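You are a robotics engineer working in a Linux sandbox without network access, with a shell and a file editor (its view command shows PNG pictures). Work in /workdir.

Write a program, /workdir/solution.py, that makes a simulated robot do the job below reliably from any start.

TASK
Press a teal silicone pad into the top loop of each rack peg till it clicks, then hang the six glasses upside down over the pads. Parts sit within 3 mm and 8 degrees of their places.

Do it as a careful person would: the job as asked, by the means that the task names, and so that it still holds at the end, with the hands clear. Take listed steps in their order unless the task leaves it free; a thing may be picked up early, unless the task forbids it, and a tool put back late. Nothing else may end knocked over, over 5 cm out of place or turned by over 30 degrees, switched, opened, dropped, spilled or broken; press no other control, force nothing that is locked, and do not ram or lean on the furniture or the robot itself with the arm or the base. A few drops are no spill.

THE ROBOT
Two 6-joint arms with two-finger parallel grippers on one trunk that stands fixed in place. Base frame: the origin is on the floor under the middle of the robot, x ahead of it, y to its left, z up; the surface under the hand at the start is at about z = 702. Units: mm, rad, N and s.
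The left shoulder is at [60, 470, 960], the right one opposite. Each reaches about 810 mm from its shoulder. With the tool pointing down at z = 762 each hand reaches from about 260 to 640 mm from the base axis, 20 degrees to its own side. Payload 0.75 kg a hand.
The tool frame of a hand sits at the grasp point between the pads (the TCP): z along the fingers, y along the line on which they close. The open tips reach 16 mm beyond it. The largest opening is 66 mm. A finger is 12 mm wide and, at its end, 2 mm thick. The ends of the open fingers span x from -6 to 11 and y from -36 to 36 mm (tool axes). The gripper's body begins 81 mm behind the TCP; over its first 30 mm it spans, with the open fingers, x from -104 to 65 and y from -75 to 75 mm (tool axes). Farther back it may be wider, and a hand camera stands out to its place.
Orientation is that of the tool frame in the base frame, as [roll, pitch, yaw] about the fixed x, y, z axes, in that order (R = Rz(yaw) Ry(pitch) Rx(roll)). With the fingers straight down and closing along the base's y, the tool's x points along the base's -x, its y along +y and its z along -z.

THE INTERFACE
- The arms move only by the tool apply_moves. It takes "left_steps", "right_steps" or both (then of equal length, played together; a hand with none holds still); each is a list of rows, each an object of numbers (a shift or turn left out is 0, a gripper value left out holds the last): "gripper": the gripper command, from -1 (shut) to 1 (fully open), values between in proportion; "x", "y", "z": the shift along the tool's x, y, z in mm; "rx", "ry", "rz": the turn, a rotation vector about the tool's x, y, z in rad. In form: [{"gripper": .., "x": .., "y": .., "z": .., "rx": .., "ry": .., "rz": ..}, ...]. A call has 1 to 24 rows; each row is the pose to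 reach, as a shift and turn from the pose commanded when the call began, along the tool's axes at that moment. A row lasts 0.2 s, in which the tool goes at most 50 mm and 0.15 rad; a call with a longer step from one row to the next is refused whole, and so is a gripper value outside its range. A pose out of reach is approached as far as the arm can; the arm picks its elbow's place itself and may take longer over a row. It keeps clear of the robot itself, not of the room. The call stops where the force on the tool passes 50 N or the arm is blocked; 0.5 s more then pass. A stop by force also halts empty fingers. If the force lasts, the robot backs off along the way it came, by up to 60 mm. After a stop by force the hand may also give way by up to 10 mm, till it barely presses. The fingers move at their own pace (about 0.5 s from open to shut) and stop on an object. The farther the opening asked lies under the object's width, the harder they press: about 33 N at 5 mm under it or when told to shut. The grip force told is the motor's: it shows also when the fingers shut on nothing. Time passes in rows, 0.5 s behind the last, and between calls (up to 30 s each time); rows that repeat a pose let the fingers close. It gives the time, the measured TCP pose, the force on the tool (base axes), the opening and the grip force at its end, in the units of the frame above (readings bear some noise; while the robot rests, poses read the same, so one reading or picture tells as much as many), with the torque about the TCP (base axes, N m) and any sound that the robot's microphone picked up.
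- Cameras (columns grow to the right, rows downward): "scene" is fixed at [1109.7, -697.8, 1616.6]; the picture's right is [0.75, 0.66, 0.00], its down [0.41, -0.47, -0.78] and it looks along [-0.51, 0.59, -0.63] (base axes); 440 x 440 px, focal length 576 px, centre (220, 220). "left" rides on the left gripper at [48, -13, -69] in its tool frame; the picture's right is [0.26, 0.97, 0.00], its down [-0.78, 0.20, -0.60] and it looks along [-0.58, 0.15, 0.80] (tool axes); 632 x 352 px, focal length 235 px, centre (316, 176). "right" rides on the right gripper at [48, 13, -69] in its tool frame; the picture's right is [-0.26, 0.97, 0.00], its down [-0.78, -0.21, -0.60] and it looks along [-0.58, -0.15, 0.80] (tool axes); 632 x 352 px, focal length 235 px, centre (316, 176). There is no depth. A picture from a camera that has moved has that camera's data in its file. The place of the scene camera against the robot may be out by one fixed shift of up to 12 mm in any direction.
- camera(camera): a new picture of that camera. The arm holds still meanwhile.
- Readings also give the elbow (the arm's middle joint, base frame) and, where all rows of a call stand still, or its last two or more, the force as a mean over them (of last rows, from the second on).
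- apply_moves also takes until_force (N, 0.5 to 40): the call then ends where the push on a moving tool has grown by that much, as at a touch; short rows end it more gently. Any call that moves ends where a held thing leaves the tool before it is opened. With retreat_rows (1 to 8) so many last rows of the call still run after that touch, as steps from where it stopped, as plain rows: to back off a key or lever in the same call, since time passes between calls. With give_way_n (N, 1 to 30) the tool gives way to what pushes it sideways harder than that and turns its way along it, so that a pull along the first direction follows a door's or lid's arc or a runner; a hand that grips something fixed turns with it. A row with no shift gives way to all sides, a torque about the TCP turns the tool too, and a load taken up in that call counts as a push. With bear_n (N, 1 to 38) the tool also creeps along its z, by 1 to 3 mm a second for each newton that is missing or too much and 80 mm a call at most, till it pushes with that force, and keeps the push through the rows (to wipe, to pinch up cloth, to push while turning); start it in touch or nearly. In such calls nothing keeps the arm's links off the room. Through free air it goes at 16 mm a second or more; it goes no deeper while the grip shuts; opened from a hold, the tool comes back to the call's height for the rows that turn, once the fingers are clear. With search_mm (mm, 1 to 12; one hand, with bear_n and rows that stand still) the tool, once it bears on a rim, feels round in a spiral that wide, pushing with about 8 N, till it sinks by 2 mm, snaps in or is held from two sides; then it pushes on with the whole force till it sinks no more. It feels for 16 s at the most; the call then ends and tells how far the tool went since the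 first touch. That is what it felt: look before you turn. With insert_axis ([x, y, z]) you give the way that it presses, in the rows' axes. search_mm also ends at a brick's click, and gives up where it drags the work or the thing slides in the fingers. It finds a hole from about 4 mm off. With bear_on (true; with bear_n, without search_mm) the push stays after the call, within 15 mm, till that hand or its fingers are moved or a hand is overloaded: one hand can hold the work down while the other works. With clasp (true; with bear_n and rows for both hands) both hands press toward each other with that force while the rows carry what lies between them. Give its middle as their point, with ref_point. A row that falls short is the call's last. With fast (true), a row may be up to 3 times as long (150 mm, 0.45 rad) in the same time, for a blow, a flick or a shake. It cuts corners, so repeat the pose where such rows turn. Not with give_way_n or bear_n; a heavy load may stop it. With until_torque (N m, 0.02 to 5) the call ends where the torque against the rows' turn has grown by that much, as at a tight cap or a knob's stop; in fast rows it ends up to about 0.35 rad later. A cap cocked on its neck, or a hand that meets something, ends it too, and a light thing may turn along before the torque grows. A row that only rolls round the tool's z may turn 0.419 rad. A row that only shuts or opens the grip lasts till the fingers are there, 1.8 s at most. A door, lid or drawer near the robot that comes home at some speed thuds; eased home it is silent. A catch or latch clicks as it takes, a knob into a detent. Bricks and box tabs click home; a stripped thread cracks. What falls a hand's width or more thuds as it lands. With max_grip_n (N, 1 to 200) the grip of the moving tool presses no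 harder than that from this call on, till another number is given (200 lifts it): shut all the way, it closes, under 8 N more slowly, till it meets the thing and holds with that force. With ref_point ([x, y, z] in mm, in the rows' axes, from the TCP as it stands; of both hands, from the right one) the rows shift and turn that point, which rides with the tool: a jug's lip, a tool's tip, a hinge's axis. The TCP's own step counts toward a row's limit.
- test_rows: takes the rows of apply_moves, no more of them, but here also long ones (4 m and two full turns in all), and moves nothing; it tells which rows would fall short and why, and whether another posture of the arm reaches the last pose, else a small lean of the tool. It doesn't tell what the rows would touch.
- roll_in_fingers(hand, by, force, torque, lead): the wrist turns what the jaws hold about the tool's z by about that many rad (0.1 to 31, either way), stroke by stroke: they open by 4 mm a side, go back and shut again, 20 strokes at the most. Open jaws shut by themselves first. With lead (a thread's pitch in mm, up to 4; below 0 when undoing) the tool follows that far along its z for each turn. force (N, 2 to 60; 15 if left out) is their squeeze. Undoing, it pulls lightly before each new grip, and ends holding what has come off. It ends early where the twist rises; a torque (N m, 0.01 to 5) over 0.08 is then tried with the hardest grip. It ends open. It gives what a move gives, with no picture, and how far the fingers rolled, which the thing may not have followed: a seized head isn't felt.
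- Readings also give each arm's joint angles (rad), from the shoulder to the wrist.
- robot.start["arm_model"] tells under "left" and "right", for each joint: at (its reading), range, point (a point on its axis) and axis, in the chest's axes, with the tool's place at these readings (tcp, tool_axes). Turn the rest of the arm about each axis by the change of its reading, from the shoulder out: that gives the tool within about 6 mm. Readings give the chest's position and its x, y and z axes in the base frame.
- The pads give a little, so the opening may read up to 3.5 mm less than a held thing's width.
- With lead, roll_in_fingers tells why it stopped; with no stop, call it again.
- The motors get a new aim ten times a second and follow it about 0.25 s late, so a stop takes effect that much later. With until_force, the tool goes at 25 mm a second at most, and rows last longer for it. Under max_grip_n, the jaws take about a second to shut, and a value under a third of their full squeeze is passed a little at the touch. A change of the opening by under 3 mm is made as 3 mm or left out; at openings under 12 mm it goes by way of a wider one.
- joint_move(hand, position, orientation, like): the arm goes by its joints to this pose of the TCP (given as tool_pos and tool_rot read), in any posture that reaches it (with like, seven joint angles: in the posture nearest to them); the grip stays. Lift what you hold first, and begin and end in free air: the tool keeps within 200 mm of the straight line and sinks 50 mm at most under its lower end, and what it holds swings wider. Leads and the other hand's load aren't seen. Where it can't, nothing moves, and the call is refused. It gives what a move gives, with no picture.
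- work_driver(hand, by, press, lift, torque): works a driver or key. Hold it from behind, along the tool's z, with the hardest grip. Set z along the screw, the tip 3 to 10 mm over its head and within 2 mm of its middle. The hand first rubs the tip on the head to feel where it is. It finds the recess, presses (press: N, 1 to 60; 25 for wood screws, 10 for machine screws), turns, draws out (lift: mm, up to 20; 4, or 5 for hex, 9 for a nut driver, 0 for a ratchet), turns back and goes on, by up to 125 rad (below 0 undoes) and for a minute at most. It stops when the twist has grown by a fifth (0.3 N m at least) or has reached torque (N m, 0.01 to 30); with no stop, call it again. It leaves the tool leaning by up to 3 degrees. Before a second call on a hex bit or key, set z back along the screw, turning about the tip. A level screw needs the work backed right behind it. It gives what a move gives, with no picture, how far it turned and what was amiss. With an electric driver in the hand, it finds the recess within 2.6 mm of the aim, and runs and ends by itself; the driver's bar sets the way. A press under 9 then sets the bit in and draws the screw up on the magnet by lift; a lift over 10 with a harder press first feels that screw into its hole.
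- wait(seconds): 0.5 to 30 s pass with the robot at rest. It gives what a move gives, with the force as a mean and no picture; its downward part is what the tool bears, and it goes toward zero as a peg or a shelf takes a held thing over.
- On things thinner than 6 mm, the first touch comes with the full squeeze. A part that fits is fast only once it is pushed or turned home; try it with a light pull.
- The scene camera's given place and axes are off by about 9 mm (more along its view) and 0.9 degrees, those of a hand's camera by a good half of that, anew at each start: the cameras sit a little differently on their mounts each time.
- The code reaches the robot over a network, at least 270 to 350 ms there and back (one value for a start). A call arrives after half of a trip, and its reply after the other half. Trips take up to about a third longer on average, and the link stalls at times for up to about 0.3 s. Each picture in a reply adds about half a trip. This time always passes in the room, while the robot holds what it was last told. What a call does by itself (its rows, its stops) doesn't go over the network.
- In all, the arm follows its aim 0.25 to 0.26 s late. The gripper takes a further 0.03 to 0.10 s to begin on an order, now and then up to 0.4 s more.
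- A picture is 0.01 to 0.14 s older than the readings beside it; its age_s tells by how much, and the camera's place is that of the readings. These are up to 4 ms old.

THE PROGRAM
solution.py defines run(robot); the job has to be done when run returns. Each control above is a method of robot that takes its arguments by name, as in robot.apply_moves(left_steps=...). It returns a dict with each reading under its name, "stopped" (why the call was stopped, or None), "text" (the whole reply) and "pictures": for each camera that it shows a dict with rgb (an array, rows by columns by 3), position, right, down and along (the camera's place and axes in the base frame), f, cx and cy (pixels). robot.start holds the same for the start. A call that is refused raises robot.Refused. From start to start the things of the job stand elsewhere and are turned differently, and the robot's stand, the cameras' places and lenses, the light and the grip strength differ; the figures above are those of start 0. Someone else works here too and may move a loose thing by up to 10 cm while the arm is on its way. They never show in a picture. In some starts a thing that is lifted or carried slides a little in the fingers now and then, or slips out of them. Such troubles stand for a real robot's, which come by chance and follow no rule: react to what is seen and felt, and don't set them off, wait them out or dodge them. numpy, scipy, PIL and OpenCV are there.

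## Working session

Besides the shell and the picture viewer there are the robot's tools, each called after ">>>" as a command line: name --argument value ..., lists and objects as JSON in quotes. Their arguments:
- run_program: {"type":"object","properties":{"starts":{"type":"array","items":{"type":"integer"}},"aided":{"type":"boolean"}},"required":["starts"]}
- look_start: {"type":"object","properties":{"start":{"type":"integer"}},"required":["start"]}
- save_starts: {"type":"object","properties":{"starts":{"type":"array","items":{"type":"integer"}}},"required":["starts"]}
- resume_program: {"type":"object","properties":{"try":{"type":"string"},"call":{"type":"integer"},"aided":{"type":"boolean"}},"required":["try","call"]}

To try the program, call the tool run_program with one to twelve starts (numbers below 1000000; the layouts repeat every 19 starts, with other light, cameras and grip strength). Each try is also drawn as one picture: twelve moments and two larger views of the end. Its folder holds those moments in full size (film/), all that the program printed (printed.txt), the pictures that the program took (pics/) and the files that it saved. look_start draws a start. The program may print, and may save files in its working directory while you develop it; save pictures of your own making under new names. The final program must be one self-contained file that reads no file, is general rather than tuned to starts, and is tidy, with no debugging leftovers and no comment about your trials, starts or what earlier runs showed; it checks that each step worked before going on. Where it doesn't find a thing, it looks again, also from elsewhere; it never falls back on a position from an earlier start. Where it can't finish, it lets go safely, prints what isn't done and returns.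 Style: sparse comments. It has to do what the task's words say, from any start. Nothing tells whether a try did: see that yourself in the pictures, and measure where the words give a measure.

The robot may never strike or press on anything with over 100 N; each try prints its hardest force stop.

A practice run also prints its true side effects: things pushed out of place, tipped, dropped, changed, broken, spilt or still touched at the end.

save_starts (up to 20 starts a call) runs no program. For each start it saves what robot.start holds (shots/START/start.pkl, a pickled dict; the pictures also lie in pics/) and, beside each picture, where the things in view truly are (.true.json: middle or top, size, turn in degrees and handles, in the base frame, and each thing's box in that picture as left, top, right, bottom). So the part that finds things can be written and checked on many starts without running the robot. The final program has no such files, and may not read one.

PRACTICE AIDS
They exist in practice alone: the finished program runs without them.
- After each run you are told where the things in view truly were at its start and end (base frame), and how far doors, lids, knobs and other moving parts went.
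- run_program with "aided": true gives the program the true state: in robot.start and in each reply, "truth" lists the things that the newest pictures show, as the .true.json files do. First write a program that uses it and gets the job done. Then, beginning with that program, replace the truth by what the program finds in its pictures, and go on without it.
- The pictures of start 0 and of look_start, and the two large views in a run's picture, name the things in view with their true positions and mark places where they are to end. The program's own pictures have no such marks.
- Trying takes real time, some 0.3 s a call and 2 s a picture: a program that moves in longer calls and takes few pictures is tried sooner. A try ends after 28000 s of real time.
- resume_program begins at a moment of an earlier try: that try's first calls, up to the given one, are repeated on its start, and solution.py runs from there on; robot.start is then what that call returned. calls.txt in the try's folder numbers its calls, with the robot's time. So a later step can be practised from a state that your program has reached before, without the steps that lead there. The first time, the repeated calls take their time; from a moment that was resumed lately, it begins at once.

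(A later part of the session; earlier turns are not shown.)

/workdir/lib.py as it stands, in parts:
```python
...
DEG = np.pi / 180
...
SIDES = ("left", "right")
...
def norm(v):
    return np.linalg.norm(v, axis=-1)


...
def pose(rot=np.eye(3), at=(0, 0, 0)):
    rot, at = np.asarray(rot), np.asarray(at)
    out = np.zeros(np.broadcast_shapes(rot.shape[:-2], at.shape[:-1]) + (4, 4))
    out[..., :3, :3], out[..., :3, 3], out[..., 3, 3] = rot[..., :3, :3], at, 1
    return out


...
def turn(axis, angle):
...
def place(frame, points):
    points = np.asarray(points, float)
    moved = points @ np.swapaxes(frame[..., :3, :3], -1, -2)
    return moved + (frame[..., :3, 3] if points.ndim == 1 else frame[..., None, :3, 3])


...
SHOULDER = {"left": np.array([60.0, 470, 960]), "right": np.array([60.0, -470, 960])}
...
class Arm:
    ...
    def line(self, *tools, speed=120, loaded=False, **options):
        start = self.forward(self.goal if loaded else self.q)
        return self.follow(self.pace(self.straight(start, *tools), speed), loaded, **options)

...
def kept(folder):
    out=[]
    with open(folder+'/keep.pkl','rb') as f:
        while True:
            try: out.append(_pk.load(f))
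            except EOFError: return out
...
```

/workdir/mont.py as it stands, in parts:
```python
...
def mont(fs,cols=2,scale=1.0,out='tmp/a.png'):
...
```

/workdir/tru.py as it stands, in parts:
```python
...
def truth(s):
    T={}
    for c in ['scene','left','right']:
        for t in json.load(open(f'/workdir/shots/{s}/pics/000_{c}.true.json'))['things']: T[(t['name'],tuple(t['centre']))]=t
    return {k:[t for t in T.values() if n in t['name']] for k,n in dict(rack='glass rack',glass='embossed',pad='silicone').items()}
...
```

```bash
cd /workdir && cat src/c_image.py src/d_rack.py
```

```text
# ---- Pictures

FOCAL, CENTRE = 235.2, np.array([315.5, 175.5])


def project(camera, points):
    local = place(inv(camera), points)
    return local[..., :2] / np.maximum(local[..., 2:], 1) * FOCAL + CENTRE


def rays(camera, pixels):
    flat = (np.asarray(pixels) - CENTRE) / FOCAL
    return unit(np.concatenate([flat, np.ones_like(flat[..., :1])], -1)) @ camera[:3, :3].T


def on_level(camera, pixels, height):
    ray = rays(camera, pixels)
    return camera[:3, 3] + ray * (height - camera[2, 3]) / np.minimum(ray[..., 2:], -1e-3)


def in_view(pixels, border=3):
    return (np.abs(pixels - CENTRE) < CENTRE - border).all(-1)


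def sample(image, pixels):
    where = np.ascontiguousarray(pixels, np.float32).reshape(len(pixels), -1, 2)
    out = cv2.remap(image, where, None, cv2.INTER_LINEAR, borderMode=cv2.BORDER_REPLICATE)
    return out.reshape(pixels.shape[:-1] + image.shape[2:])


def blur(image, sigma):
    return cv2.GaussianBlur(image, (0, 0), sigma)


def grey(rgb):
    return rgb.astype(np.float32).mean(2)


def balanced(rgb):
    image = rgb.astype(np.float32)
    some = image[::4, ::4].reshape(-1, 3)
    cast = np.median(some[some.sum(1) >= np.median(some.sum(1))], 0) + 1
    return image * np.clip(cast.mean() / cast, 0.8, 1.25)


def across(camera, points, tangents):
    """Pixels of points on curves, and the curves' normals in the picture."""
    pixels = project(camera, points)
    return pixels, unit(project(camera, points + 0.5 * tangents) - pixels)[..., ::-1] * [1, -1]


def peak_offset(before, peak, after):
    return 0.5 * (before - after) / np.minimum(before - 2 * peak + after, -1e-9)


def search(scorers, spread, count=1500):
    """Cross-entropy search about zero, one round for each scorer."""
    random = np.random.default_rng(0)
    mean, cov = np.zeros(len(spread)), spread if np.ndim(spread) == 2 else np.diag(np.square(spread))
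    for score in scorers:
        tried = random.multivariate_normal(mean, cov, count)
        best = tried[np.argsort(-score(tried))[:count // 20]]
        mean, cov = best.mean(0), 1.4 * np.cov(best.T)
    return best[0]


# ---- The camera's place on the hand, from the fingers' edges

def finger_edges(width):
    points, tangents = [], []
    for s in (-1, 1):
        for start, way, steps in (((7.77, width / 2 + 1.97, 18.5), (-0.203, -0.437, 1), -np.linspace(2, 26, 12)),
                                  ((7.77, width / 2, 18.5), (-9.8, 0, 0), np.linspace(0.15, 0.85, 6)),
                                  ((-2.03, width / 2, 18.5), (-0.362, 0.101, -1), np.linspace(2, 56, 18))):
            points.append((start + np.outer(steps, way)) * [1, s, 1])
            tangents.append(np.tile(unit(way) * [-s, -1, -s], (len(steps), 1)))
    return np.vstack(points), np.vstack(tangents)


def rising_edges(image, pixels, normals, reach):
    steps, along = np.arange(-reach - 3, reach + 3.01, 0.5), normals[:, ::-1] * [1, -1]
    profile = np.mean([sample(image, (pixels + a * along)[:, None] + steps[:, None] * normals[:, None])
                       for a in (-1.5, -0.5, 0.5, 1.5)], 0)
    rise, i = ndimage.gaussian_filter1d(profile, 2, axis=1, order=1, mode="nearest"), np.arange(len(pixels))
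    j = np.argmax(rise[:, 6:-6] / (profile[:, 3:-9] + 15), 1) + 6
    for _ in range(3):
        j = np.clip(j + (rise[i, j + 1] > rise[i, j]) - (rise[i, j - 1] > rise[i, j]), 2, len(steps) - 3)
    a, b, c = rise[i, j - 1], rise[i, j], rise[i, j + 1]
    found = (b > 1.2) & (b >= a) & (b > c) & in_view(pixels, 5)
    return found, pixels + (steps[j] + 0.5 * np.clip(peak_offset(a, b, c), -1, 1))[:, None] * normals


def fit_eye(side, pictures, widths):
    nominal, spread = nominal_eye(side), np.array([0.012] * 3 + [5, 5, 6.5])
    views = [(grey(rgb), *finger_edges(width)) for rgb, width in zip(pictures, widths)]

    def contrast(steps, sigma):
        total = 0
        for image, points, tangents in views:
            soft = blur(np.log(np.minimum(image, 110) + 15), sigma * 0.6)
            pixels, out = project(nominal @ twist(steps), points), sigma * across(nominal, points, tangents)[1]
            total += np.clip(sample(soft, pixels + out) - sample(soft, pixels - out), -0.1, 0.6).mean(1)
        return total

    def misfit(step, matches):
        gaps = [((project(nominal @ twist(step), points) - seen) * normals).sum(1) for points, seen, normals in matches]
        return np.concatenate(gaps + [0.4 * step / spread])

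    step = search([lambda s, sigma=sigma: contrast(s, sigma) for sigma in (14, 10, 7, 5, 3.5, 2.5, 2)], spread, 2000)
    for reach in (8, 4, 2):
        matches = []
        for image, points, tangents in views:
            pixels, normals = across(nominal @ twist(step), points, tangents)
            found, seen = rising_edges(image, pixels, normals, reach)
            matches.append((points[found], seen[found], normals[found]))
        fit = least_squares(misfit, step, loss="soft_l1", f_scale=reach / 6, x_scale=spread, args=(matches,))
        step = fit.x
    return nominal @ twist(step), (np.abs(fit.fun[:-6]) < 0.5).sum() / sum(len(view[1]) for view in views)
# ---- The rack: x across it, y along its handle, z up from the table

LOOPS = grid([63.3, -63.3], [85.7, -8.1, -101.9], [164.8]) + [0.5, 0, 0]


def rack_wires():
    """Rows of point, tangent and radius."""
    rows = []

    def wire(points, radius):
        points = np.asarray(points, float)
        rows.append(np.c_[(points[1:] + points[:-1]) / 2, unit(np.diff(points, axis=0)), [radius] * (len(points) - 1)])

    for loop in LOOPS:
        out = np.sign(loop[0]) * X
        knee, foot = loop - 7.8 * out, loop - 24.8 * out - 130.3 * Z
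        for half in (-14.9 * Y, 14.9 * Y):
            wire(np.linspace(foot, knee, 11) + half, 1.25)
            wire(np.linspace(knee, loop, 3) + half, 1.25)
        t = np.linspace(0, np.pi, 11)[:, None]
        wire(loop + 15.1 * (Y * np.cos(t) + out * np.sin(t)), 1.25)
    for s in (-1, 1):
        wire(np.linspace((25.3 * s, -100, 29.3), (25.3 * s, 100, 29.3), 17), 1.6)
        wire(np.linspace((-45, 128.1 * s, 7.4), (45, 128.1 * s, 7.4), 7), 3)
        for across_sign in (-1, 1):
            wire((ring(29.7, 7.4, 20)[:6] + [52.8, 98.4, 0]) * [across_sign, s, 1], 3)
        wire(np.linspace((0, 127.9 * s, 30), (0, 122.6 * s, 185), 11), 3.7)
        wire(np.linspace((0, 70 * s, 198), (0, 110 * s, 198), 5), 3.7)
    y = np.linspace(-50, 50, 11)
    wire(np.c_[0 * y, y, 198 + 27.5 * np.cos(y / 42.4)], 3.7)
    return np.vstack(rows)


WIRES = rack_wires()


def gold(rgb):
    image = balanced(rgb)
    r, g, b = image.transpose(2, 0, 1)
    return np.clip(((r + g) / 2 - b - 0.5 * np.abs(0.85 * r - g)) / (image.mean(2) + 30), -0.05, 0.5)


def wire_scores(golden, cameras, sigma):
    image = np.clip(golden - 0.03, 0, 0.2)
    image = np.clip(blur(image, sigma) - blur(image, 3 * sigma), -0.1 / sigma, 0.1 / sigma)
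    image[[0, -1]] = image[:, [0, -1]] = 0
    return sample(image, project(cameras, WIRES[::2, :3])).sum(1)


def match_wires(golden, camera, reach):
    pixels, normals = across(camera, WIRES[:, :3], WIRES[:, 3:6])
    depth = place(inv(camera), WIRES[:, :3])[:, 2]
    use = (depth > 30) & in_view(pixels) & (norm(np.cross(unit(WIRES[:, :3] - camera[:3, 3]), WIRES[:, 3:6])) > 0.2)
    use[0] |= not use.any()
    pixels, normals = pixels[use], normals[use]
    width = np.hypot(np.minimum(WIRES[use, 6] * FOCAL / np.maximum(depth[use], 30), 12) * 0.9, 0.8)
    steps, taps = np.linspace(-1, 1, 41) * (reach + 0.3 * width)[:, None], np.linspace(-3, 3, 13)
    kernel = (1 - taps ** 2) * np.exp(-taps ** 2 / 2)
    probes = pixels[:, None, None] + (steps[..., None] + width[:, None, None] * taps)[..., None] * normals[:, None, None]
    along = (normals[:, ::-1] * [1, -1])[:, None, None]
    ridge = np.mean([sample(golden, probes + a * along) @ (kernel - kernel.mean()) for a in (-1.2, 0, 1.2)], 0)
    inner, i = ridge[:, 1:-1], np.arange(len(pixels))
    peaks = (inner >= ridge[:, :-2]) & (inner > ridge[:, 2:]) & (inner > 0.125)
    j = np.argmax(peaks * inner * np.exp(-np.linspace(-1, 1, 39) ** 2), 1) + 1
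    found = peaks[i, j - 1]
    off = steps[i, j] + (steps[:, 1] - steps[:, 0]) * peak_offset(ridge[i, j - 1], ridge[i, j], ridge[i, j + 1])
    weighted = normals / np.hypot(1, 0.4 * width)[:, None]
    return WIRES[use, :3][found], (pixels + off[:, None] * normals)[found], weighted[found]


def track_rack(golden, guess, cov):
    """The camera's pose in the rack's frame, its covariance and the number of wire points that fit."""
    def misfit(step, points, seen, normals):
        return ((project(guess @ twist(step), points) - seen) * normals).sum(-1)

    step, prior = np.zeros(6), 0.4 * np.linalg.cholesky(np.linalg.inv(cov)).T
    doubt = FOCAL * np.sqrt(np.trace(cov[:3, :3]) + np.trace(cov[3:, 3:]) / 250 ** 2)
    sigmas = [s for s in (6, 4.5, 3.5, 2.7, 2, 2, 1.5) if s < doubt]
    if sigmas:
        step = search([lambda d, s=s: wire_scores(golden, guess @ twist(d), s) for s in sigmas], cov)
    for reach in (6, 4, 2.5, 2):
        match = match_wires(golden, guess @ twist(step), reach)
        step = least_squares(lambda d: np.r_[misfit(d, *match), prior @ d], step, loss="cauchy", f_scale=reach / 4,
                             x_scale=np.sqrt(np.diag(cov)), ftol=1e-4).x
    gaps = misfit(step, *match)
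    slopes = ((misfit(step + 1e-4 * np.eye(6), *match) - gaps) / 1e-4)[:, np.abs(gaps) < 0.6]
    floor = np.diag([1.0] * 3 + [1e-5] * 3)
    return guess @ twist(step), np.linalg.inv(slopes @ slopes.T / 0.5 ** 2 + floor), slopes.shape[1]


class Estimate:
    """A Kalman filter, fed with sightings of the rack, for its pose and size and for both arms' errors."""

    SLACK = np.diag(np.square([0.002] * 3 + [0.5] * 3))

    def __init__(self, arms):
        self.arms = arms
        self.eyes = {side: arm.eye for side, arm in arms.items()}
        zero = np.array([1, 0.6, 0.6, 3, 3, 3]) * DEG
        mount, eye = [0.007, 0.007, 1e-4, 2, 2, 1.5], [0.0025] * 3 + [0.4] * 3
        self.mean = np.r_[560, 0, 704, 0, 1, np.zeros(36)]
        self.cov = np.diag(np.r_[200, 200, 8, 1, 0.02, np.tile(np.r_[zero, mount, eye], 2)] ** 2)

    @property
    def rack(self):
        return pose(turn(2, self.mean[3]), self.mean[:3])

    @property
    def table(self):
        return self.mean[2]

    @property
    def size(self):
        return self.mean[4]

    def errors(self, state, side):
        own, shoulder = state[..., 5 + 18 * SIDES.index(side):], shift(SHOULDER[side])
        return own[..., :6], shoulder @ twist(own[..., 6:]) @ inv(shoulder), self.eyes[side] @ twist(own[..., 12:])

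    def expected(self, state, side, q):
        zero, mount, eye = self.errors(state, side)
        camera = inv(pose(turn(2, state[..., 3]), state[..., :3])) @ mount @ links(side, q + zero)[2] @ eye
        return pose(camera, camera[..., :3, 3] / state[..., 4:5])

    def linearise(self, state, side, q, camera):
        states = state + np.vstack([np.zeros(len(state)), 1e-4 * np.eye(len(state))])
        gaps = untwist(inv(camera) @ self.expected(states, side, q))
        return gaps[0], (gaps[1:] - gaps[0]).T / 1e-4

    def absorb(self, sightings, prior=None):
        mean, cov = prior or (self.mean, self.cov)
        state = self.mean
        for _ in range(3):
            info = np.linalg.inv(cov)
            pull = info @ (mean - state)
            for side, q, camera, noise in sightings:
                gap, slopes = self.linearise(state, side, q, camera)
                weight = slopes.T @ np.linalg.inv(noise + self.SLACK)
                info, pull = info + weight @ slopes, pull - weight @ gap
            state = state + np.linalg.solve(info, pull)
        self.mean, self.cov = state, np.linalg.inv(info)
        for side, arm in self.arms.items():
            arm.zero, arm.mount, arm.eye = self.errors(state, side)

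    def loosen(self, by):
        """The rack may have slid by about so many millimetres."""
        self.cov = self.cov + np.diag(np.r_[by, by, 0, by / 130, np.zeros(37)] ** 2)

    def sight(self, arm, rgb, least=40):
        guess = self.expected(self.mean, arm.side, arm.q)
        slopes = self.linearise(self.mean, arm.side, arm.q, guess)[1]
        cov = slopes @ self.cov @ slopes.T + 4 * self.SLACK
        camera, noise, count = track_rack(gold(rgb), guess, cov)
        gap = untwist(inv(guess) @ camera)
        LOG('sight', arm.side, count, gap[:3] / DEG, gap[3:], gap @ np.linalg.solve(cov + noise, gap))
        if count >= least and gap @ np.linalg.solve(cov + noise, gap) < 40:
            return arm.side, arm.q, camera, noise
        return None

    def find_rack(self, arm, rgb):
        """Searches the whole table for the rack and starts its estimate afresh there."""
        golden, camera = gold(rgb), arm.camera
        spots = on_level(camera, np.argwhere(blur(golden, 1) > 0.08)[:, ::-1], self.table + 90)
        spots = spots[norm(spots[:, :2] - [500, 0]) < 450]
        if len(spots) < 100:
            return False
        middle, span = np.median(spots, 0), np.arange(-120, 121, 15)
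        found = []
        for turns in np.split(np.arange(-90, 270, 7.5) * DEG, 4):
            tried = grid(middle[0] + span, middle[1] + span, [self.table], turns)
            cameras = inv(pose(turn(2, tried[:, 3]), tried[:, :3])) @ camera
            best = cameras[np.argmax(wire_scores(golden, cameras, 4))]
            found.append(track_rack(golden, best, np.diag(np.square([0.03] * 3 + [12] * 3))))
        seen, _, count = max(found, key=lambda f: f[2])
        LOG('find', [f[2] for f in found])
        if count < 70:
            return False
        rack, free = camera @ inv(seen), [0, 1, 3]
        self.mean[free] = *rack[:2, 3], heading_of(rack[:3, 0])
        self.cov[free], self.cov[:, free] = 0, 0
        self.loosen(25)
        return True
```

```bash
cd /workdir && cat src/e_pad.py src/g_room.py debug.py build.py t/cal.py
```

```text
# ---- Pads: the origin is the middle of the cap's top, z points away from the plug

PAD_RADIUS, PAD_CAP, PAD_HEIGHT = 16.8, 10.0, 15.8


def teal(rgb):
    r, g, b = blur(balanced(rgb), 0.7).transpose(2, 0, 1)
    return (np.minimum(g, b + 0.1 * g) - r - np.maximum(b - g, 0)) / (g + 18)


def finger_mask(eye, width, grow=5):
    mask = np.zeros((352, 632), np.uint8)
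    for s in (-1, 1):
        corners = [(x, s * y, 18.5 - t) for t in (0, 30, 60) for x in (7.8 + 0.203 * t, -2 - 0.362 * t)
                   for y in (width / 2 + 0.101 * t, width / 2 + 2 + 0.437 * t)]
        corners += [(x, s * (width / 2 + y), -60) for x in (-30, 15) for y in (8, 42)]
        cv2.fillConvexPoly(mask, cv2.convexHull(np.int32(np.clip(project(eye, corners), -3000, 3000))), 1)
    return cv2.dilate(mask, np.ones((2 * grow + 1,) * 2, np.uint8)) > 0


def pad_points(size):
    return size * np.vstack([ring(PAD_RADIUS, -0.3, 48), ring(PAD_RADIUS, -PAD_CAP, 48)])


def spot_pads(rgb, camera, table, size):
    """Places of teal patches if they lay on the table, and their areas as shares of a whole pad's."""
    mask = cv2.morphologyEx(np.uint8(teal(rgb) > 0.28), cv2.MORPH_OPEN, np.ones((2, 2), np.uint8), anchor=(0, 0))
    labels, count = ndimage.label(cv2.morphologyEx(mask, cv2.MORPH_CLOSE, np.ones((5, 5), np.uint8)))
    found = []
    for patch in (np.argwhere((labels == k + 1))[:, ::-1] + 1 for k in range(count)):
        spot = on_level(camera, patch.mean(0), table + PAD_HEIGHT * size)
        if len(patch) < 25 or norm(spot - camera[:3, 3]) > 800:
            continue
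        for _ in range(3):
            m = cv2.moments(cv2.convexHull(np.float32(project(camera, spot + pad_points(size)))))
            drift = patch.mean(0) - np.array([m["m10"], m["m01"]]) / m["m00"]
            spot = on_level(camera, project(camera, spot) + drift, spot[2])
        if len(patch) > 0.3 * m["m00"]:
            found.append((spot, len(patch) / m["m00"]))
    return found


def fit_pad(rgb, camera, hidden, guess, spread, size):
    """Fits a pad's outline. Returns its pose and the share of the unhidden outline that fits."""
    colour, points, spread = teal(rgb), pad_points(size), np.asarray(spread, float)
    inside = np.float32(np.where(hidden, 0, np.clip((colour - 0.28) * 8, -1, 1)))
    core = np.vstack([ring(r * size, h * size, 16) for r in (8, 15) for h in (-1.5, -8.5)])
    step = search([lambda d, s=s: sample(blur(inside, s), project(camera, place(guess @ twist(d), core))).mean(1)
                   - 0.003 * norm(d / spread) ** 2 for s in (6, 4, 2)], spread, 500)
    for reach in (10, 6, 3, 2):
        pixels = project(camera, place(guess @ twist(step), points))
        hull = cv2.convexHull(np.float32(pixels), returnPoints=False)[:, 0]
        pixels = pixels[hull]
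        normals = unit(unit(np.roll(pixels, -1, 0) - pixels) + unit(pixels - np.roll(pixels, 1, 0)))[:, ::-1] * [1, -1]
        clear = in_view(pixels, 5) & (sample(np.float32(hidden), pixels[None])[0] < 0.5)
        found, seen = rising_edges(80 - 80 * colour, pixels, normals, reach)
        use = found & clear

        def misfit(d):
            gaps = ((project(camera, place(guess @ twist(d), points[hull])) - seen) * normals).sum(1)
            return np.r_[gaps[use], d / spread]

        fit = least_squares(misfit, step, loss="soft_l1", f_scale=reach / 4, x_scale=spread, ftol=1e-4)
        step = fit.x
    return guess @ twist(step), (np.abs(fit.fun[:-6]) < 1.2).sum() / max(clear.sum(), 15)
# ---- Keeping clear of things

HAND_BOXES = np.array([[[-21, -75, -108], [21, 75, -78]], [[-35, -35, -230], [35, 35, -100]],
                       [[20, -24, -90], [64, 24, -67]], [[-110, -24, -140], [-35, 24, -86]]], float)
PLATFORM_FRONT, PLATFORM_TOP = 182.0, 835.0
RACK_POINTS = np.vstack([WIRES[:, :3], grid([-88, 88], np.arange(-105, 106, 15), [15]),
                         grid(np.arange(-70, 71, 14), [-128, 128], [15]), grid([0], [-120, -60, 60, 120], [200])])
GLASS_POINTS = np.vstack([ring(34.25 + 0.07 * h, h, 18) for h in (7, 30, 55, 80, 104)] + [ring(28, 0, 12)])


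def hand_corners(width):
    boxes = [grid(*box.T) for box in HAND_BOXES]
    return np.vstack(boxes + [grid([-2, 8], [-width / 2 - 2, width / 2 + 2], [17])])


def hand_distance(local, width):
    """Roughly how far points, given in the tool's frame, lie from the hand."""
    x, y, t = local[..., 0], np.abs(local[..., 1]) - width / 2, 18.5 - local[..., 2]
    nearest = np.maximum.reduce([x - 7.8 - 0.203 * t, -2 - 0.362 * t - x, 0.101 * t - y, y - 2 - 0.48 * t,
                                 1.5 - t, t - 97, np.abs(x) - 26, y - 42])
    for low, high in HAND_BOXES:
        out = np.maximum(low - local, local - high)
        nearest = np.minimum(nearest, np.maximum(np.maximum(out[..., 0], out[..., 1]), out[..., 2]))
    return nearest


def clearance(arm, qs, points, table, width=OPEN, glass=None):
    """The least distance of hand, forearm and held glass from the points, the table and the robot's platform."""
    elbow, wrist, tool = (arm.mount @ frame for frame in links(arm.side, qs + arm.zero))
    corners = place(tool, hand_corners(width))
    body = corners[:, :-4] if glass is None else np.hstack([corners, place(tool @ glass, GLASS_POINTS[::3])])
    stand = np.hstack([body, corners[:, -4:]])
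    least = np.minimum(body[..., 2].min(1) - table,
                       np.maximum(stand[..., 0] - PLATFORM_FRONT, stand[..., 2] - PLATFORM_TOP).min(1))
    base = stand - SHOULDER[arm.side]
    least = np.minimum(least, np.maximum(norm(base[..., :2]) - 80, base[..., 2] - 50).min(1))
    points = points[cKDTree(place(tool, -130 * Z)).query(points)[0] < 300]
    if len(points):
        least = np.minimum(least, hand_distance(place(inv(tool), points), width).min(1))
        local = place(inv(wrist), points)
        local[..., 2] -= np.clip(local[..., 2], -FOREARM, 0)
        least = np.minimum(least, norm(local).min(1) - 38)
        if glass is not None:
            local = place(inv(tool @ glass), points)
            least = np.minimum(least, np.maximum(norm(local[..., :2]) - 42, np.abs(local[..., 2] - 52) - 52).min(1))
    return least
import pickle as _pk, os as _os
np.set_printoptions(precision=2,suppress=True,linewidth=200)
_S=dict(n=0,t=0,last=None,robot=None,quiet=False)
def LOG(*a):
    if _S['quiet']: return
    a=[round(float(v),2) if isinstance(v,(float,np.floating)) else v for v in a]
    if _S['robot'] is None: print(*a); return
    with open('log.txt','a') as f: print('%d %.0f'%(_S['n'],_S['t']),*a,file=f)
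def KEEP(tag,**k):
    if _S['robot'] is None: return
    with open('keep.pkl','ab') as f: _pk.dump(dict(k,tag=tag,n=_S['n'],truth=things()),f)
def things(name=''):
    t=(_S['last'] or {}).get('truth') or []; t=t['things'] if isinstance(t,dict) else t
    return [x for x in t if name in x['name']]
def TRUE(name,near,tag=''):
    L=things(name)
    if L:
        t=min(L,key=lambda t:norm(np.subtract(t['centre'],near))); LOG('  true',tag,name,t['centre'],'est-true',np.subtract(near,t['centre']),'tilt',t['tilt'],'yaw',t.get('yaw')); return t
def kept(folder):
    out=[]
    with open(folder+'/keep.pkl','rb') as f:
        while True:
            try: out.append(_pk.load(f))
            except EOFError: return out
class Spy:
    def __init__(s,r): s._r=r; s.start=r.start; s.Refused=r.Refused; _S['robot']=s; _S['last']=r.start
    def __getattr__(s,k):
        def f(**kw):
            _S['n']+=1; r=getattr(s._r,k)(**kw); _S['t']=r.get('time',_S['t'])
            if r.get('pictures'): _S['last']=r
            if r.get('stopped') or r.get('heard'): LOG('  !',r.get('stopped'),r.get('heard'))
            for key in r:
                if 'reach' in key: LOG('  !',key,r[key])
            return r
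        return f
if 'run' in globals():
    _run=run
    def run(robot): _run(Spy(robot))
VERBOSE=False
def draw(rgb,uv,box=None,k=2,gamma=.7,r=1.):
    x0,y0,x1,y1=box or (0,0,rgb.shape[1],rgb.shape[0])
    im=cv2.warpAffine((255*(rgb/255.)**gamma).astype(np.uint8),np.array([[k,0,(.5-x0)*k-.5],[0,k,(.5-y0)*k-.5]],float),(int((x1-x0)*k),int((y1-y0)*k)),flags=cv2.INTER_CUBIC)
    for U,c in zip(uv if isinstance(uv,list) else [uv],((255,0,0),(0,255,0),(0,120,255),(255,255,0))):
        for u in U.reshape(-1,2): cv2.circle(im,tuple(np.round(((u-[x0,y0]+.5)*k-.5)*16).clip(-99999,99999).astype(int).tolist()),int(16*r),c,-1,cv2.LINE_AA,4)
    return im
"""build.py [test.py]: joins src/*.py (and a test) into solution.py; 'final' strips the LOG lines"""
import glob,sys,re
final='final' in sys.argv
parts=[open(f).read().rstrip('\n') for f in sorted(glob.glob('/workdir/src/*.py'))]
txt='\n\n\n'.join(parts)+'\n'
if final:
    txt=''.join(l for l in txt.splitlines(True) if not re.match(r'\s*(LOG|KEEP|TRUE)\(',l))
else:
    txt+='\n\n'+open('/workdir/debug.py').read()
    open('/workdir/lib.py','w').write(txt)
    for a in sys.argv[1:]: txt+='\n\n'+open(a).read()
open('/workdir/solution.py','w').write(txt)
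compile(txt,'solution.py','exec')
def viewpose(arm, eye_at, target, turnq=0):
    rolls=np.arange(-180,180,5)*DEG
    tools=frame_along(unit(np.subtract(target,eye_at)),eye_at)@turn(2,rolls)@turn(0,-.34)@inv(arm.eye)
    q=arm.inverse(tools); cost=np.where(arm.leeway(tools)>.1,np.abs(q[:,3])*.5+np.abs(q[:,5]-turnq),1e9)
    return tools[np.argmin(cost)] if cost.min()<1e8 else None
def home(side):
    s=-MIRROR[side]; return pose(aim(-s*20*DEG,80*DEG),(330,s*380,1080))
def calibrate(robot):
    arms={s:Arm(robot,s) for s in SIDES}
    for side,arm in arms.items():
        s=-MIRROR[side]; p=np.array([330,s*330,1000.]); arm.swing(pose(aim(heading_of(p-SHOULDER[side]),115*DEG),p))
        pics=[];ws=[]
        for w in (26,46,66): ws.append(arm.grip(w)); pics.append(arm.picture())
        arm.eye,good=fit_eye(side,pics,ws); LOG('eye',side,untwist(inv(nominal_eye(side))@arm.eye)*[1000,1000,1000,1,1,1],good)
        arm.swing(home(side))
    est=Estimate(arms); S=[]; arm=arms['right']
    arm.swing(viewpose(arm,(330,-130,1130),(540,0,780))); rgb=arm.picture()
    assert est.find_rack(arm,rgb); prior=(est.mean.copy(),est.cov+np.diag(np.r_[100,100,0,1,np.zeros(37)]**2))
    S.append(est.sight(arm,rgb)); est.absorb(S,prior)
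    for side in ('right','left'):
        arm=arms[side]; s=-MIRROR[side]
        for az,dist,z,tq in ((0,260,400,0),(-35,230,330,0),(0,130,400,1.5),(30,230,370,-1.5),(40,260,400,1.5),(0,150,400,-2.8),(-30,200,400,2.8),(-10,260,290,0)):
            c=est.rack[:3,3]; a=heading_of(SHOULDER[side]-c)-s*az*DEG
            T=viewpose(arm,c+[dist*np.cos(a),dist*np.sin(a),z],c+100*Z,tq)
            if T is None: LOG('no view',side,az,dist); continue
            arm.swing(T); v=est.sight(arm,arm.picture())
            if v: S.append(v); est.absorb(S,prior)
        arm.swing(home(side))
    for i in (5,23): LOG('zero',est.mean[i:i+8]/DEG,est.mean[i+9:i+12],est.mean[i+12:i+15]/DEG,est.mean[i+15:i+18])
    LOG('rack',est.mean[:3],est.mean[3]/DEG,est.size*100); t=TRUE('glass rack',est.rack[:3,3]+114.5*Z*est.size)
    est.W=est.rack@inv(pose(turn(2,(t['yaw']+90)*DEG),(*t['centre'][:2],t['foot_top_z'][0])))
    _pk.dump((est.eyes,est.mean,est.cov,est.W),open('cal.pkl','wb'))
    return arms,est
def restore(robot,f):
    robot.start=robot.wait(seconds=.5); arms={s:Arm(robot,s) for s in SIDES}; est=Estimate(arms)
    est.eyes,est.mean,est.cov,est.W=_pk.load(open('/workdir/runs/%s/cal.pkl'%f,'rb')); est.absorb([])
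    return arms,est
def near(est,name,p):
    L=things(name) or [dict(centre=[0,0,0],tilt=-1)]; t=min(L,key=lambda t:norm(place(est.W,t['centre'])-p)); return place(est.W,t['centre']),t['tilt']
def PT(side,p,el,roll=0,daz=0): return pose(aim(heading_of(np.array(p)-SHOULDER[side])+daz*DEG,el*DEG,roll*DEG),p)
```

View /workdir/start0/pics/000_scene.png

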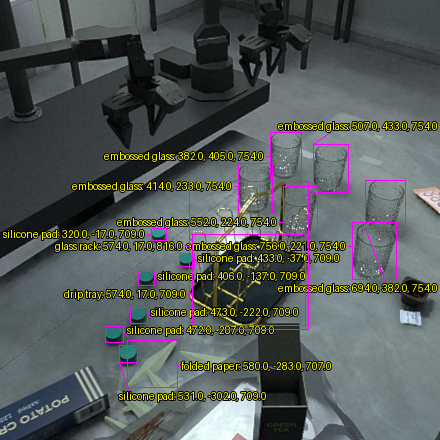

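```bash
cd /workdir && cat tru.py tab.py plot.py mont.py zoom.py t/o4.py; ls runs tmp | head -120; python -c "
from tru import *
import json
t=truth(0)
print(json.dumps(t)[:3000])
"
```

```text
import json,pickle,numpy as np
def truth(s):
    T={}
    for c in ['scene','left','right']:
        for t in json.load(open(f'/workdir/shots/{s}/pics/000_{c}.true.json'))['things']: T[(t['name'],tuple(t['centre']))]=t
    return {k:[t for t in T.values() if n in t['name']] for k,n in dict(rack='glass rack',glass='embossed',pad='silicone').items()}
def start(s): return pickle.load(open(f'/workdir/shots/{s}/start.pkl','rb'))
import json,pickle
for s in range(19):
    d=pickle.load(open(f'shots/{s}/start.pkl','rb'))
    T={}
    for c in ['scene','left','right']:
        for t in json.load(open(f'shots/{s}/pics/000_{c}.true.json'))['things']:
            T[(t['name'],tuple(t['centre']))]=t
    print('==',s,d['left_tool_pos'],d['right_tool_pos'],d['pictures']['scene']['position'],d['pictures']['scene']['f'],d['pictures']['left']['f'],d['pictures']['right']['f'], d['arm_model']['left']['point'][1])
    for n in ['glass rack','drip tray','embossed glass','silicone pad']:
        L=[t for t in T.values() if t['name']==n]
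        if L: print(" ",n,L[0]['size'],L[0]['foot_top_z'],[ [int(x) for x in t['centre'][:2]]+([t['yaw']] if 'ra' in n else [])+([t['tilt']] if t['tilt'] else []) for t in L])
    print('  other',[(t['name'],[int(x) for x in t['centre']]) for t in T.values() if t['name'] not in ['glass rack','drip tray','embossed glass','silicone pad']])
import cv2,numpy as np
COL=[(200,0,0),(0,150,0),(0,0,220),(200,130,0),(160,0,160),(0,160,160),(0,0,0),(120,120,120)]
def panel(series,title='',xl=None,yl=None,w=290,h=300,line=False):
    im=np.full((h,w,3),255,np.uint8); X=np.concatenate([s[0] for s in series]); Y=np.concatenate([s[1] for s in series])
    xl=xl or (X.min(),X.max()+1e-9); yl=yl or (Y.min(),Y.max()+1e-9)
    f=lambda x,y:(int(np.clip(8+(x-xl[0])/(xl[1]-xl[0])*(w-16),-9,9999)),int(np.clip(h-8-(y-yl[0])/(yl[1]-yl[0])*(h-30),-9,9999)))
    cv2.line(im,f(xl[0],0),f(xl[1],0),(180,)*3); cv2.line(im,f(0,yl[0]),f(0,yl[1]),(180,)*3); cv2.rectangle(im,f(xl[0],yl[0]),f(xl[1],yl[1]),(0,0,0))
    for i,(x,y) in enumerate(series):
        for a,b in zip(x,y): cv2.circle(im,f(a,b),2,COL[i%8],-1)
        if line: cv2.polylines(im,[np.array([f(a,b) for a,b in zip(x,y)])],False,COL[i%8])
    cv2.putText(im,'%s x%.3g..%.3g y%.3g..%.3g'%(title,*xl,*yl),(4,14),0,.4,(0,0,0),1,cv2.LINE_AA); return im
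import sys
from PIL import Image, ImageDraw
def mont(fs,cols=2,scale=1.0,out='tmp/a.png'):
    ims=[Image.open(f).convert('RGB') if isinstance(f,str) else Image.fromarray(f) for f in fs]
    w=int(max(i.width for i in ims)*scale);h=int(max(i.height for i in ims)*scale)
    W=Image.new('RGB',(w*cols,h*((len(ims)+cols-1)//cols)))
    for k,i in enumerate(ims):
        i=i.resize((int(i.width*scale),int(i.height*scale)),Image.LANCZOS)
        if isinstance(fs[k],str): ImageDraw.Draw(i).text((3,3),fs[k].split('/')[-1],fill=(255,255,0))
        W.paste(i,(w*(k%cols),h*(k//cols)))
    W.save(out)
if __name__=='__main__': mont(sys.argv[3:],int(sys.argv[1]),float(sys.argv[2]))
import sys,numpy as np
from PIL import Image, ImageDraw
def zoom(f,box,k,out,gamma=0.8,grid=20):
    im=Image.open(f).convert('RGB') if isinstance(f,str) else Image.fromarray(f)
    im=im.crop(box); im=im.resize((im.width*k,im.height*k),Image.BICUBIC)
    im=Image.fromarray((255*(np.asarray(im)/255.)**gamma).astype(np.uint8))
    d=ImageDraw.Draw(im)
    if grid:
      for x in range(-(-box[0]//grid)*grid,box[2],grid): d.text(((x-box[0])*k+2,0),str(x),fill=(255,0,255)); d.line([((x-box[0])*k,0),((x-box[0])*k,16)],fill=(255,0,255))
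      for y in range(-(-box[1]//grid)*grid,box[3],grid): d.text((0,(y-box[1])*k+2),str(y),fill=(255,0,255)); d.line([(0,(y-box[1])*k),(16,(y-box[1])*k)],fill=(255,0,255))
    im.save(out)
if __name__=='__main__': zoom(sys.argv[1],tuple(map(int,sys.argv[2:6])),int(sys.argv[6]),sys.argv[7])
import sys; sys.path.insert(0,'/workdir')
from lib import *
from tru import start
class R: pass
r=R(); r.start=start(0); a=Arm(r,'right'); table=712
def grip_on_foot(lean=20*DEG,t=50,depth=13): return shift([-2-.362*t,0,18.5-t])@turn(1,-lean)@shift(-depth*Z)
G=grip_on_foot(); print(G)
spins=np.arange(0,360,10)*DEG
for psi in (-10,-30,-50,-70):
  for d in (440,470,500):
    az=42*DEG; rack=pose(turn(2,psi*DEG),SHOULDER['right']*[1,1,0]+[d*np.cos(az),d*np.sin(az),table]); row=[]
    H=[rack@shift(l+22*Z)@turn(0,np.pi) for l in LOOPS]
    for i in range(6):
        pts=np.vstack([place(rack,RACK_POINTS)]+[place(H[j],GLASS_POINTS) for j in range(6) if j!=i and (i%3!=1 or j%3==1)])
        T=H[i]@turn(2,spins)@inv(G); ok=(a.leeway(T)>.05)&(a.leeway(shift(110*Z)@T)>.03)
        c=clearance(a,a.inverse(T[ok]),pts,table) if ok.any() else np.array([-99.])
        row.append('%2d/%3.0f'%((c>6).sum(),c.max()))
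    print(psi,d,row)

rack=pose(at=(350,-200,712)); H=[rack@shift(l+22*Z)@turn(0,np.pi) for l in LOOPS]
for lean,t,dep in ((20,50,13),(15,52,10),(25,48,14),(20,50,8)):
  G=grip_on_foot(lean*DEG,t,dep)
  for i in range(3):
    pts=np.vstack([place(rack,RACK_POINTS)]+[place(H[j],GLASS_POINTS) for j in range(6) if j!=i and (i%3!=1 or j%3==1)])
    T=H[i]@turn(2,np.arange(120,241,10)*DEG)@inv(G); print(lean,dep,i,hand_distance(place(inv(T),pts),66).min(1).round())
runs:
002_start1
003_start0
004_start0
005_start0
006_start0
008_start0
008_start1
008_start17
008_start2
008_start3
008_start4
009_start1
010_start1
011_start1
012_start1
013_start1
014_start1
015_start1
016_start1
017_start1
018_start1
019_start1
020_start1
020_start2
021_start1
022_start1
023_start1
024_start1
025_start1
026_start1
027_start2
028_start1
029_start1
030_start1

tmp:
S.pkl
a.png
b.png
ba1.pkl
ba2.pkl
ba3.pkl
c.png
cal.pkl
z0.png
z1.png
z2.png
z3.png
z4.png
{"rack": [{"name": "glass rack", "centre": [574.0, 17.0, 816.0], "size": [262.0, 171.0, 229.0], "yaw": -85.0, "tilt": 0, "foot_top_z": [701.0, 930.0], "handles": [[574.0, 17.0, 926.0]], "box": [315, 145, 502, 286]}], "glass": [{"name": "embossed glass", "centre": [382.0, 405.0, 754.0], "size": [83.0, 83.0, 104.0], "yaw": -75.0, "tilt": 0, "foot_top_z": [701.0, 806.0]}, {"name": "embossed glass", "centre": [507.0, 433.0, 754.0], "size": [83.0, 83.0, 104.0], "yaw": -70.0, "tilt": 0, "foot_top_z": [701.0, 806.0]}, {"name": "embossed glass", "centre": [414.0, 233.0, 754.0], "size": [83.0, 83.0, 104.0], "yaw": -18.0, "tilt": 0, "foot_top_z": [701.0, 806.0], "box": [515, 6, 632, 97]}, {"name": "embossed glass", "centre": [552.0, 224.0, 754.0], "size": [83.0, 83.0, 104.0], "yaw": 31.0, "tilt": 0, "foot_top_z": [701.0, 806.0]}, {"name": "embossed glass",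 "centre": [694.0, 382.0, 754.0], "size": [83.0, 83.0, 104.0], "yaw": 76.0, "tilt": 0, "foot_top_z": [701.0, 806.0], "box": [600, 223, 626, 237]}, {"name": "embossed glass", "centre": [756.0, 221.0, 754.0], "size": [83.0, 83.0, 104.0], "yaw": -162.0, "tilt": 0, "foot_top_z": [701.0, 806.0], "box": [473, 215, 514, 271]}], "pad": [{"name": "silicone pad", "centre": [433.0, -37.0, 709.0], "size": [34.0, 34.0, 16.0], "yaw": 77.0, "tilt": 0, "foot_top_z": [701.0, 717.0], "box": [340, 94, 362, 117]}, {"name": "silicone pad", "centre": [472.0, -287.0, 709.0], "size": [34.0, 34.0, 16.0], "yaw": -97.0, "tilt": 0, "foot_top_z": [701.0, 717.0], "box": [206, 150, 227, 168]}, {"name": "silicone pad", "centre": [320.0, -17.0, 709.0], "size": [34.0, 34.0, 16.0], "yaw": -104.0, "tilt": 0, "foot_top_z": [701.0, 717.0], "box": [339, 1, 366, 33]}, {"name": "silicone pad", "centre": [406.0, -137.0, 709.0], "size": [34.0, 34.0, 16.0], "yaw": 27.0, "tilt": 0, "foot_top_z": [701.0, 717.0], "box": [273, 92, 295, 116]}, {"name": "silicone pad", "centre": [473.0, -222.0, 709.0], "size": [34.0, 34.0, 16.0], "yaw": 86.0, "tilt": 0, "foot_top_z": [701.0, 717.0], "box": [240, 142, 260, 162]}, {"name": "silicone pad", "centre": [531.0, -302.0, 709.0], "size": [34.0, 34.0, 16.0], "yaw": -85.0, "tilt": 0, "foot_top_z": [701.0, 717.0]}]}
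```

```bash
cd /workdir && ls runs/030_start1 runs/030_start1/pics runs/030_start1/film runs/025_start1 | head -80; python -c "
from lib import *
K=kept('runs/030_start1')
for k in K: print({a:(b if np.ndim(b)==0 else np.shape(b)) for a,b in k.items() if a!='truth'})
from mont import mont
mont([k['rgb'] for k in K if 'rgb' in k][:8],2,1.0)
"
```

```text
runs/025_start1:
cal.pkl
calls.txt
film
film.png
keep.pkl
log.txt
pics
printed.txt
solution.py

runs/030_start1:
calls.txt
film
film.png
keep.pkl
log.txt
pics
printed.txt
solution.py

runs/030_start1/film:
00_276s.png
01_276s.png
02_291s.png
03_291s.png
04_291s.png
05_291s.png
06_307s.png
07_307s.png
08_307s.png
09_307s.png
10_319s.png
11_319s.png

runs/030_start1/pics:
191_right.json
191_right.png
196_right.json
196_right.png
199_right.json
199_right.png
201_right.json
201_right.png
205_left.json
205_left.png
208_left.json
208_left.png
210_left.json
210_left.png
212_left.json
212_left.png
{'rgb': (352, 632, 3), 'camera': (4, 4), 'W': (4, 4), 'table': np.float64(712.485928056661), 'tag': 'side', 'n': 5}
{'rgb': (352, 632, 3), 'camera': (4, 4), 'W': (4, 4), 'table': np.float64(712.485928056661), 'tag': 'side', 'n': 7}
{'rgb': (352, 632, 3), 'camera': (4, 4), 'W': (4, 4), 'table': np.float64(712.485928056661), 'tag': 'side', 'n': 9}
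{'rgb': (352, 632, 3), 'camera': (4, 4), 'W': (4, 4), 'table': np.float64(712.485928056661), 'tag': 'top', 'n': 13}
{'rgb': (352, 632, 3), 'camera': (4, 4), 'W': (4, 4), 'table': np.float64(712.485928056661), 'tag': 'top', 'n': 15}
{'rgb': (352, 632, 3), 'camera': (4, 4), 'W': (4, 4), 'table': np.float64(712.485928056661), 'tag': 'top', 'n': 17}
{'rgb': (352, 632, 3), 'camera': (4, 4), 'W': (4, 4), 'table': np.float64(712.485928056661), 'tag': 'top', 'n': 19}
```

View /workdir/tmp/a.png

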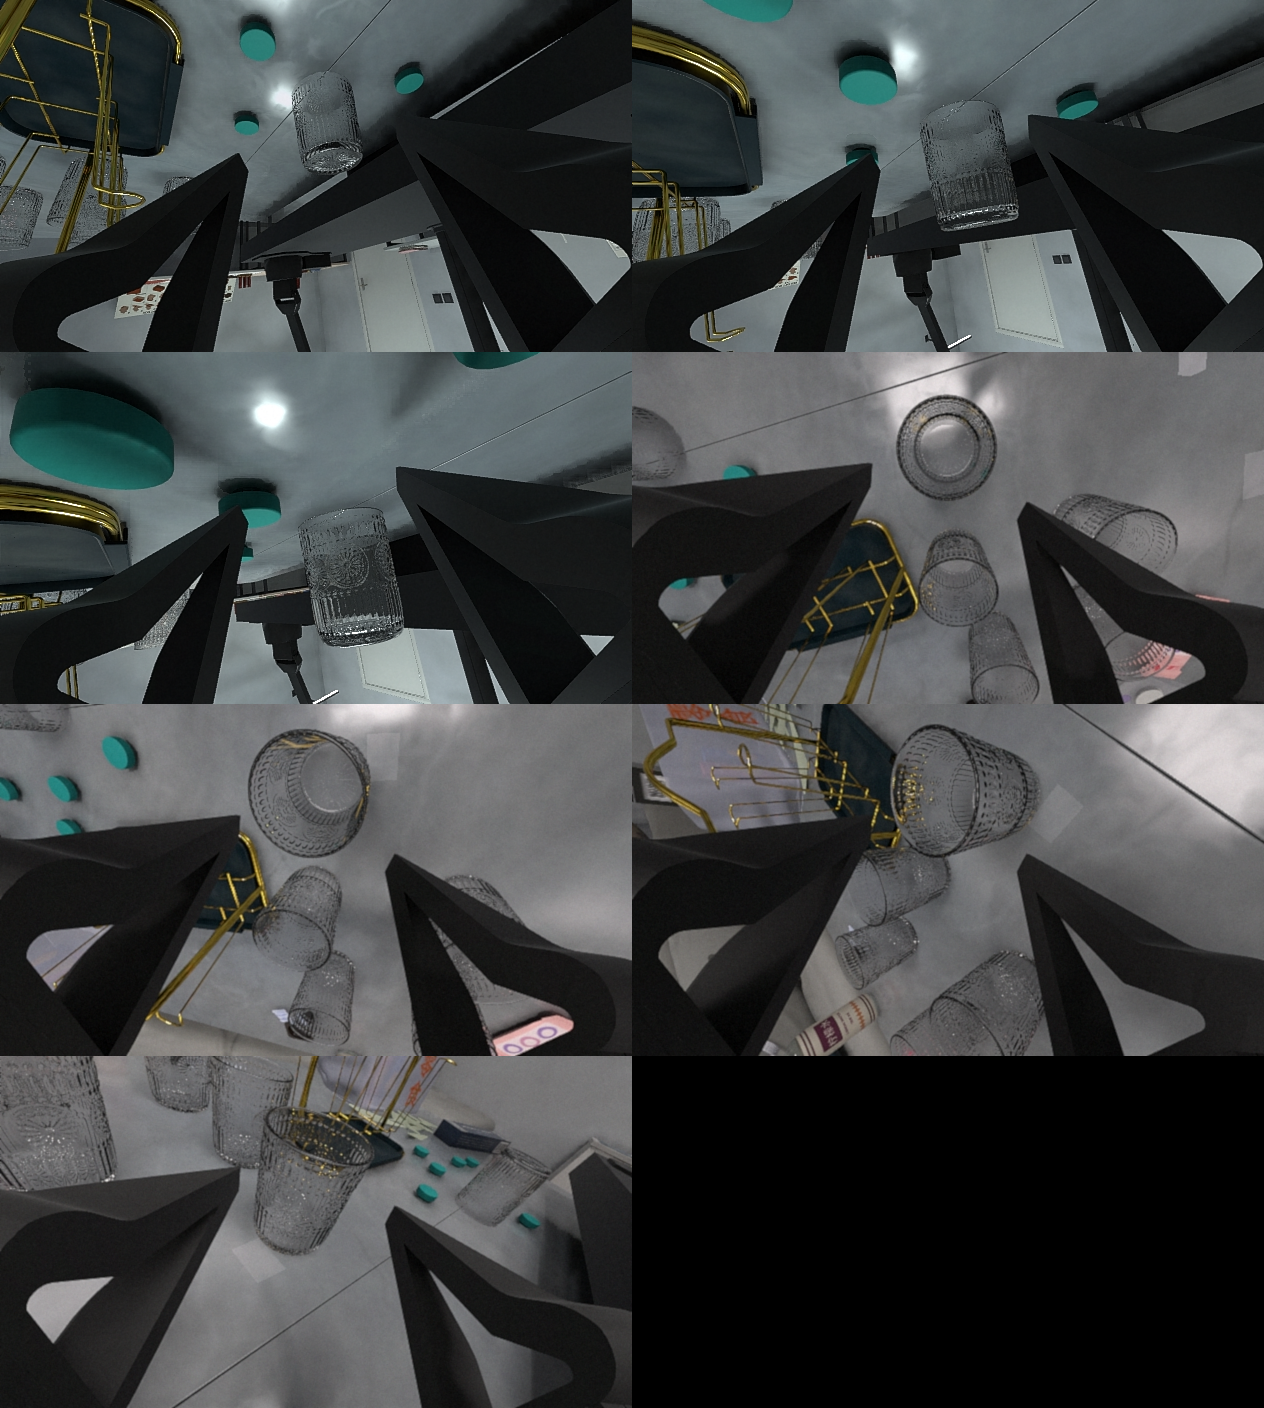

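```bash
cd /workdir && cat > t/lay.py <<'E'
import sys,json; sys.path.insert(0,'/workdir')
from lib import *
def allthings(s):
    T={}
    for k in (s,s+19):
      for c in ['scene','left','right']:
        for t in json.load(open(f'/workdir/shots/{k}/pics/000_{c}.true.json'))['things']:
            if k==s or not any(n==t['name'] and norm(np.subtract(p,t['centre']))<40 for n,p in T): T[(t['name'],tuple(t['centre']))]=t
    return list(T.values())
K=.25
def P(p): return (int((700-p[1])*K),int((950-p[0])*K))
def base(s):
    im=np.full((int(950*K),int(1400*K),3),255,np.uint8)
    cv2.line(im,P((182,700)),P((182,-700)),(0,0,0))
    for sd in SIDES: cv2.circle(im,P(SHOULDER[sd]),int(590*K),(200,200,200)); cv2.circle(im,P(SHOULDER[sd]),4,(0,0,0),-1)
    for t in allthings(s):
        c=t['centre']; n=t['name']; h=t['foot_top_z'][1]-t['foot_top_z'][0]
        if 'embossed' in n: cv2.circle(im,P(c),int(41*K),(0,0,255))
        elif 'silicone' in n: cv2.circle(im,P(c),int(17*K),(0,160,140),-1)
        elif 'tray' in n: pass
        else:
            B=place(pose(turn(2,t['yaw']*DEG),c),np.array([[1,1,0],[1,-1,0],[-1,-1,0],[-1,1,0]])*t['size']/2)
            cv2.polylines(im,[np.array([P(b) for b in B])],True,(200,150,0) if 'rack' in n else (255,0,0) if h>50 else (150,150,150))
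            if h>50 and 'rack' not in n: cv2.putText(im,'%d'%h,P(c),0,.3,(255,0,0))
    cv2.putText(im,str(s),(3,12),0,.45,(0,0,0)); cv2.rectangle(im,(0,0),im.shape[1::-1],(0,0,0)); return im
if __name__=='__main__':
    from mont import mont
    mont([base(s) for s in range(19)],4)
E
python t/lay.py
```

```text
Traceback (most recent call last):
  File "/workdir/t/lay.py", line 28, in <module>
    mont([base(s) for s in range(19)],4)
          ~~~~^^^
  File "/workdir/t/lay.py", line 17, in base
    c=t['centre']; n=t['name']; h=t['foot_top_z'][1]-t['foot_top_z'][0]
                                  ~^^^^^^^^^^^^^^
KeyError: 'foot_top_z'
```

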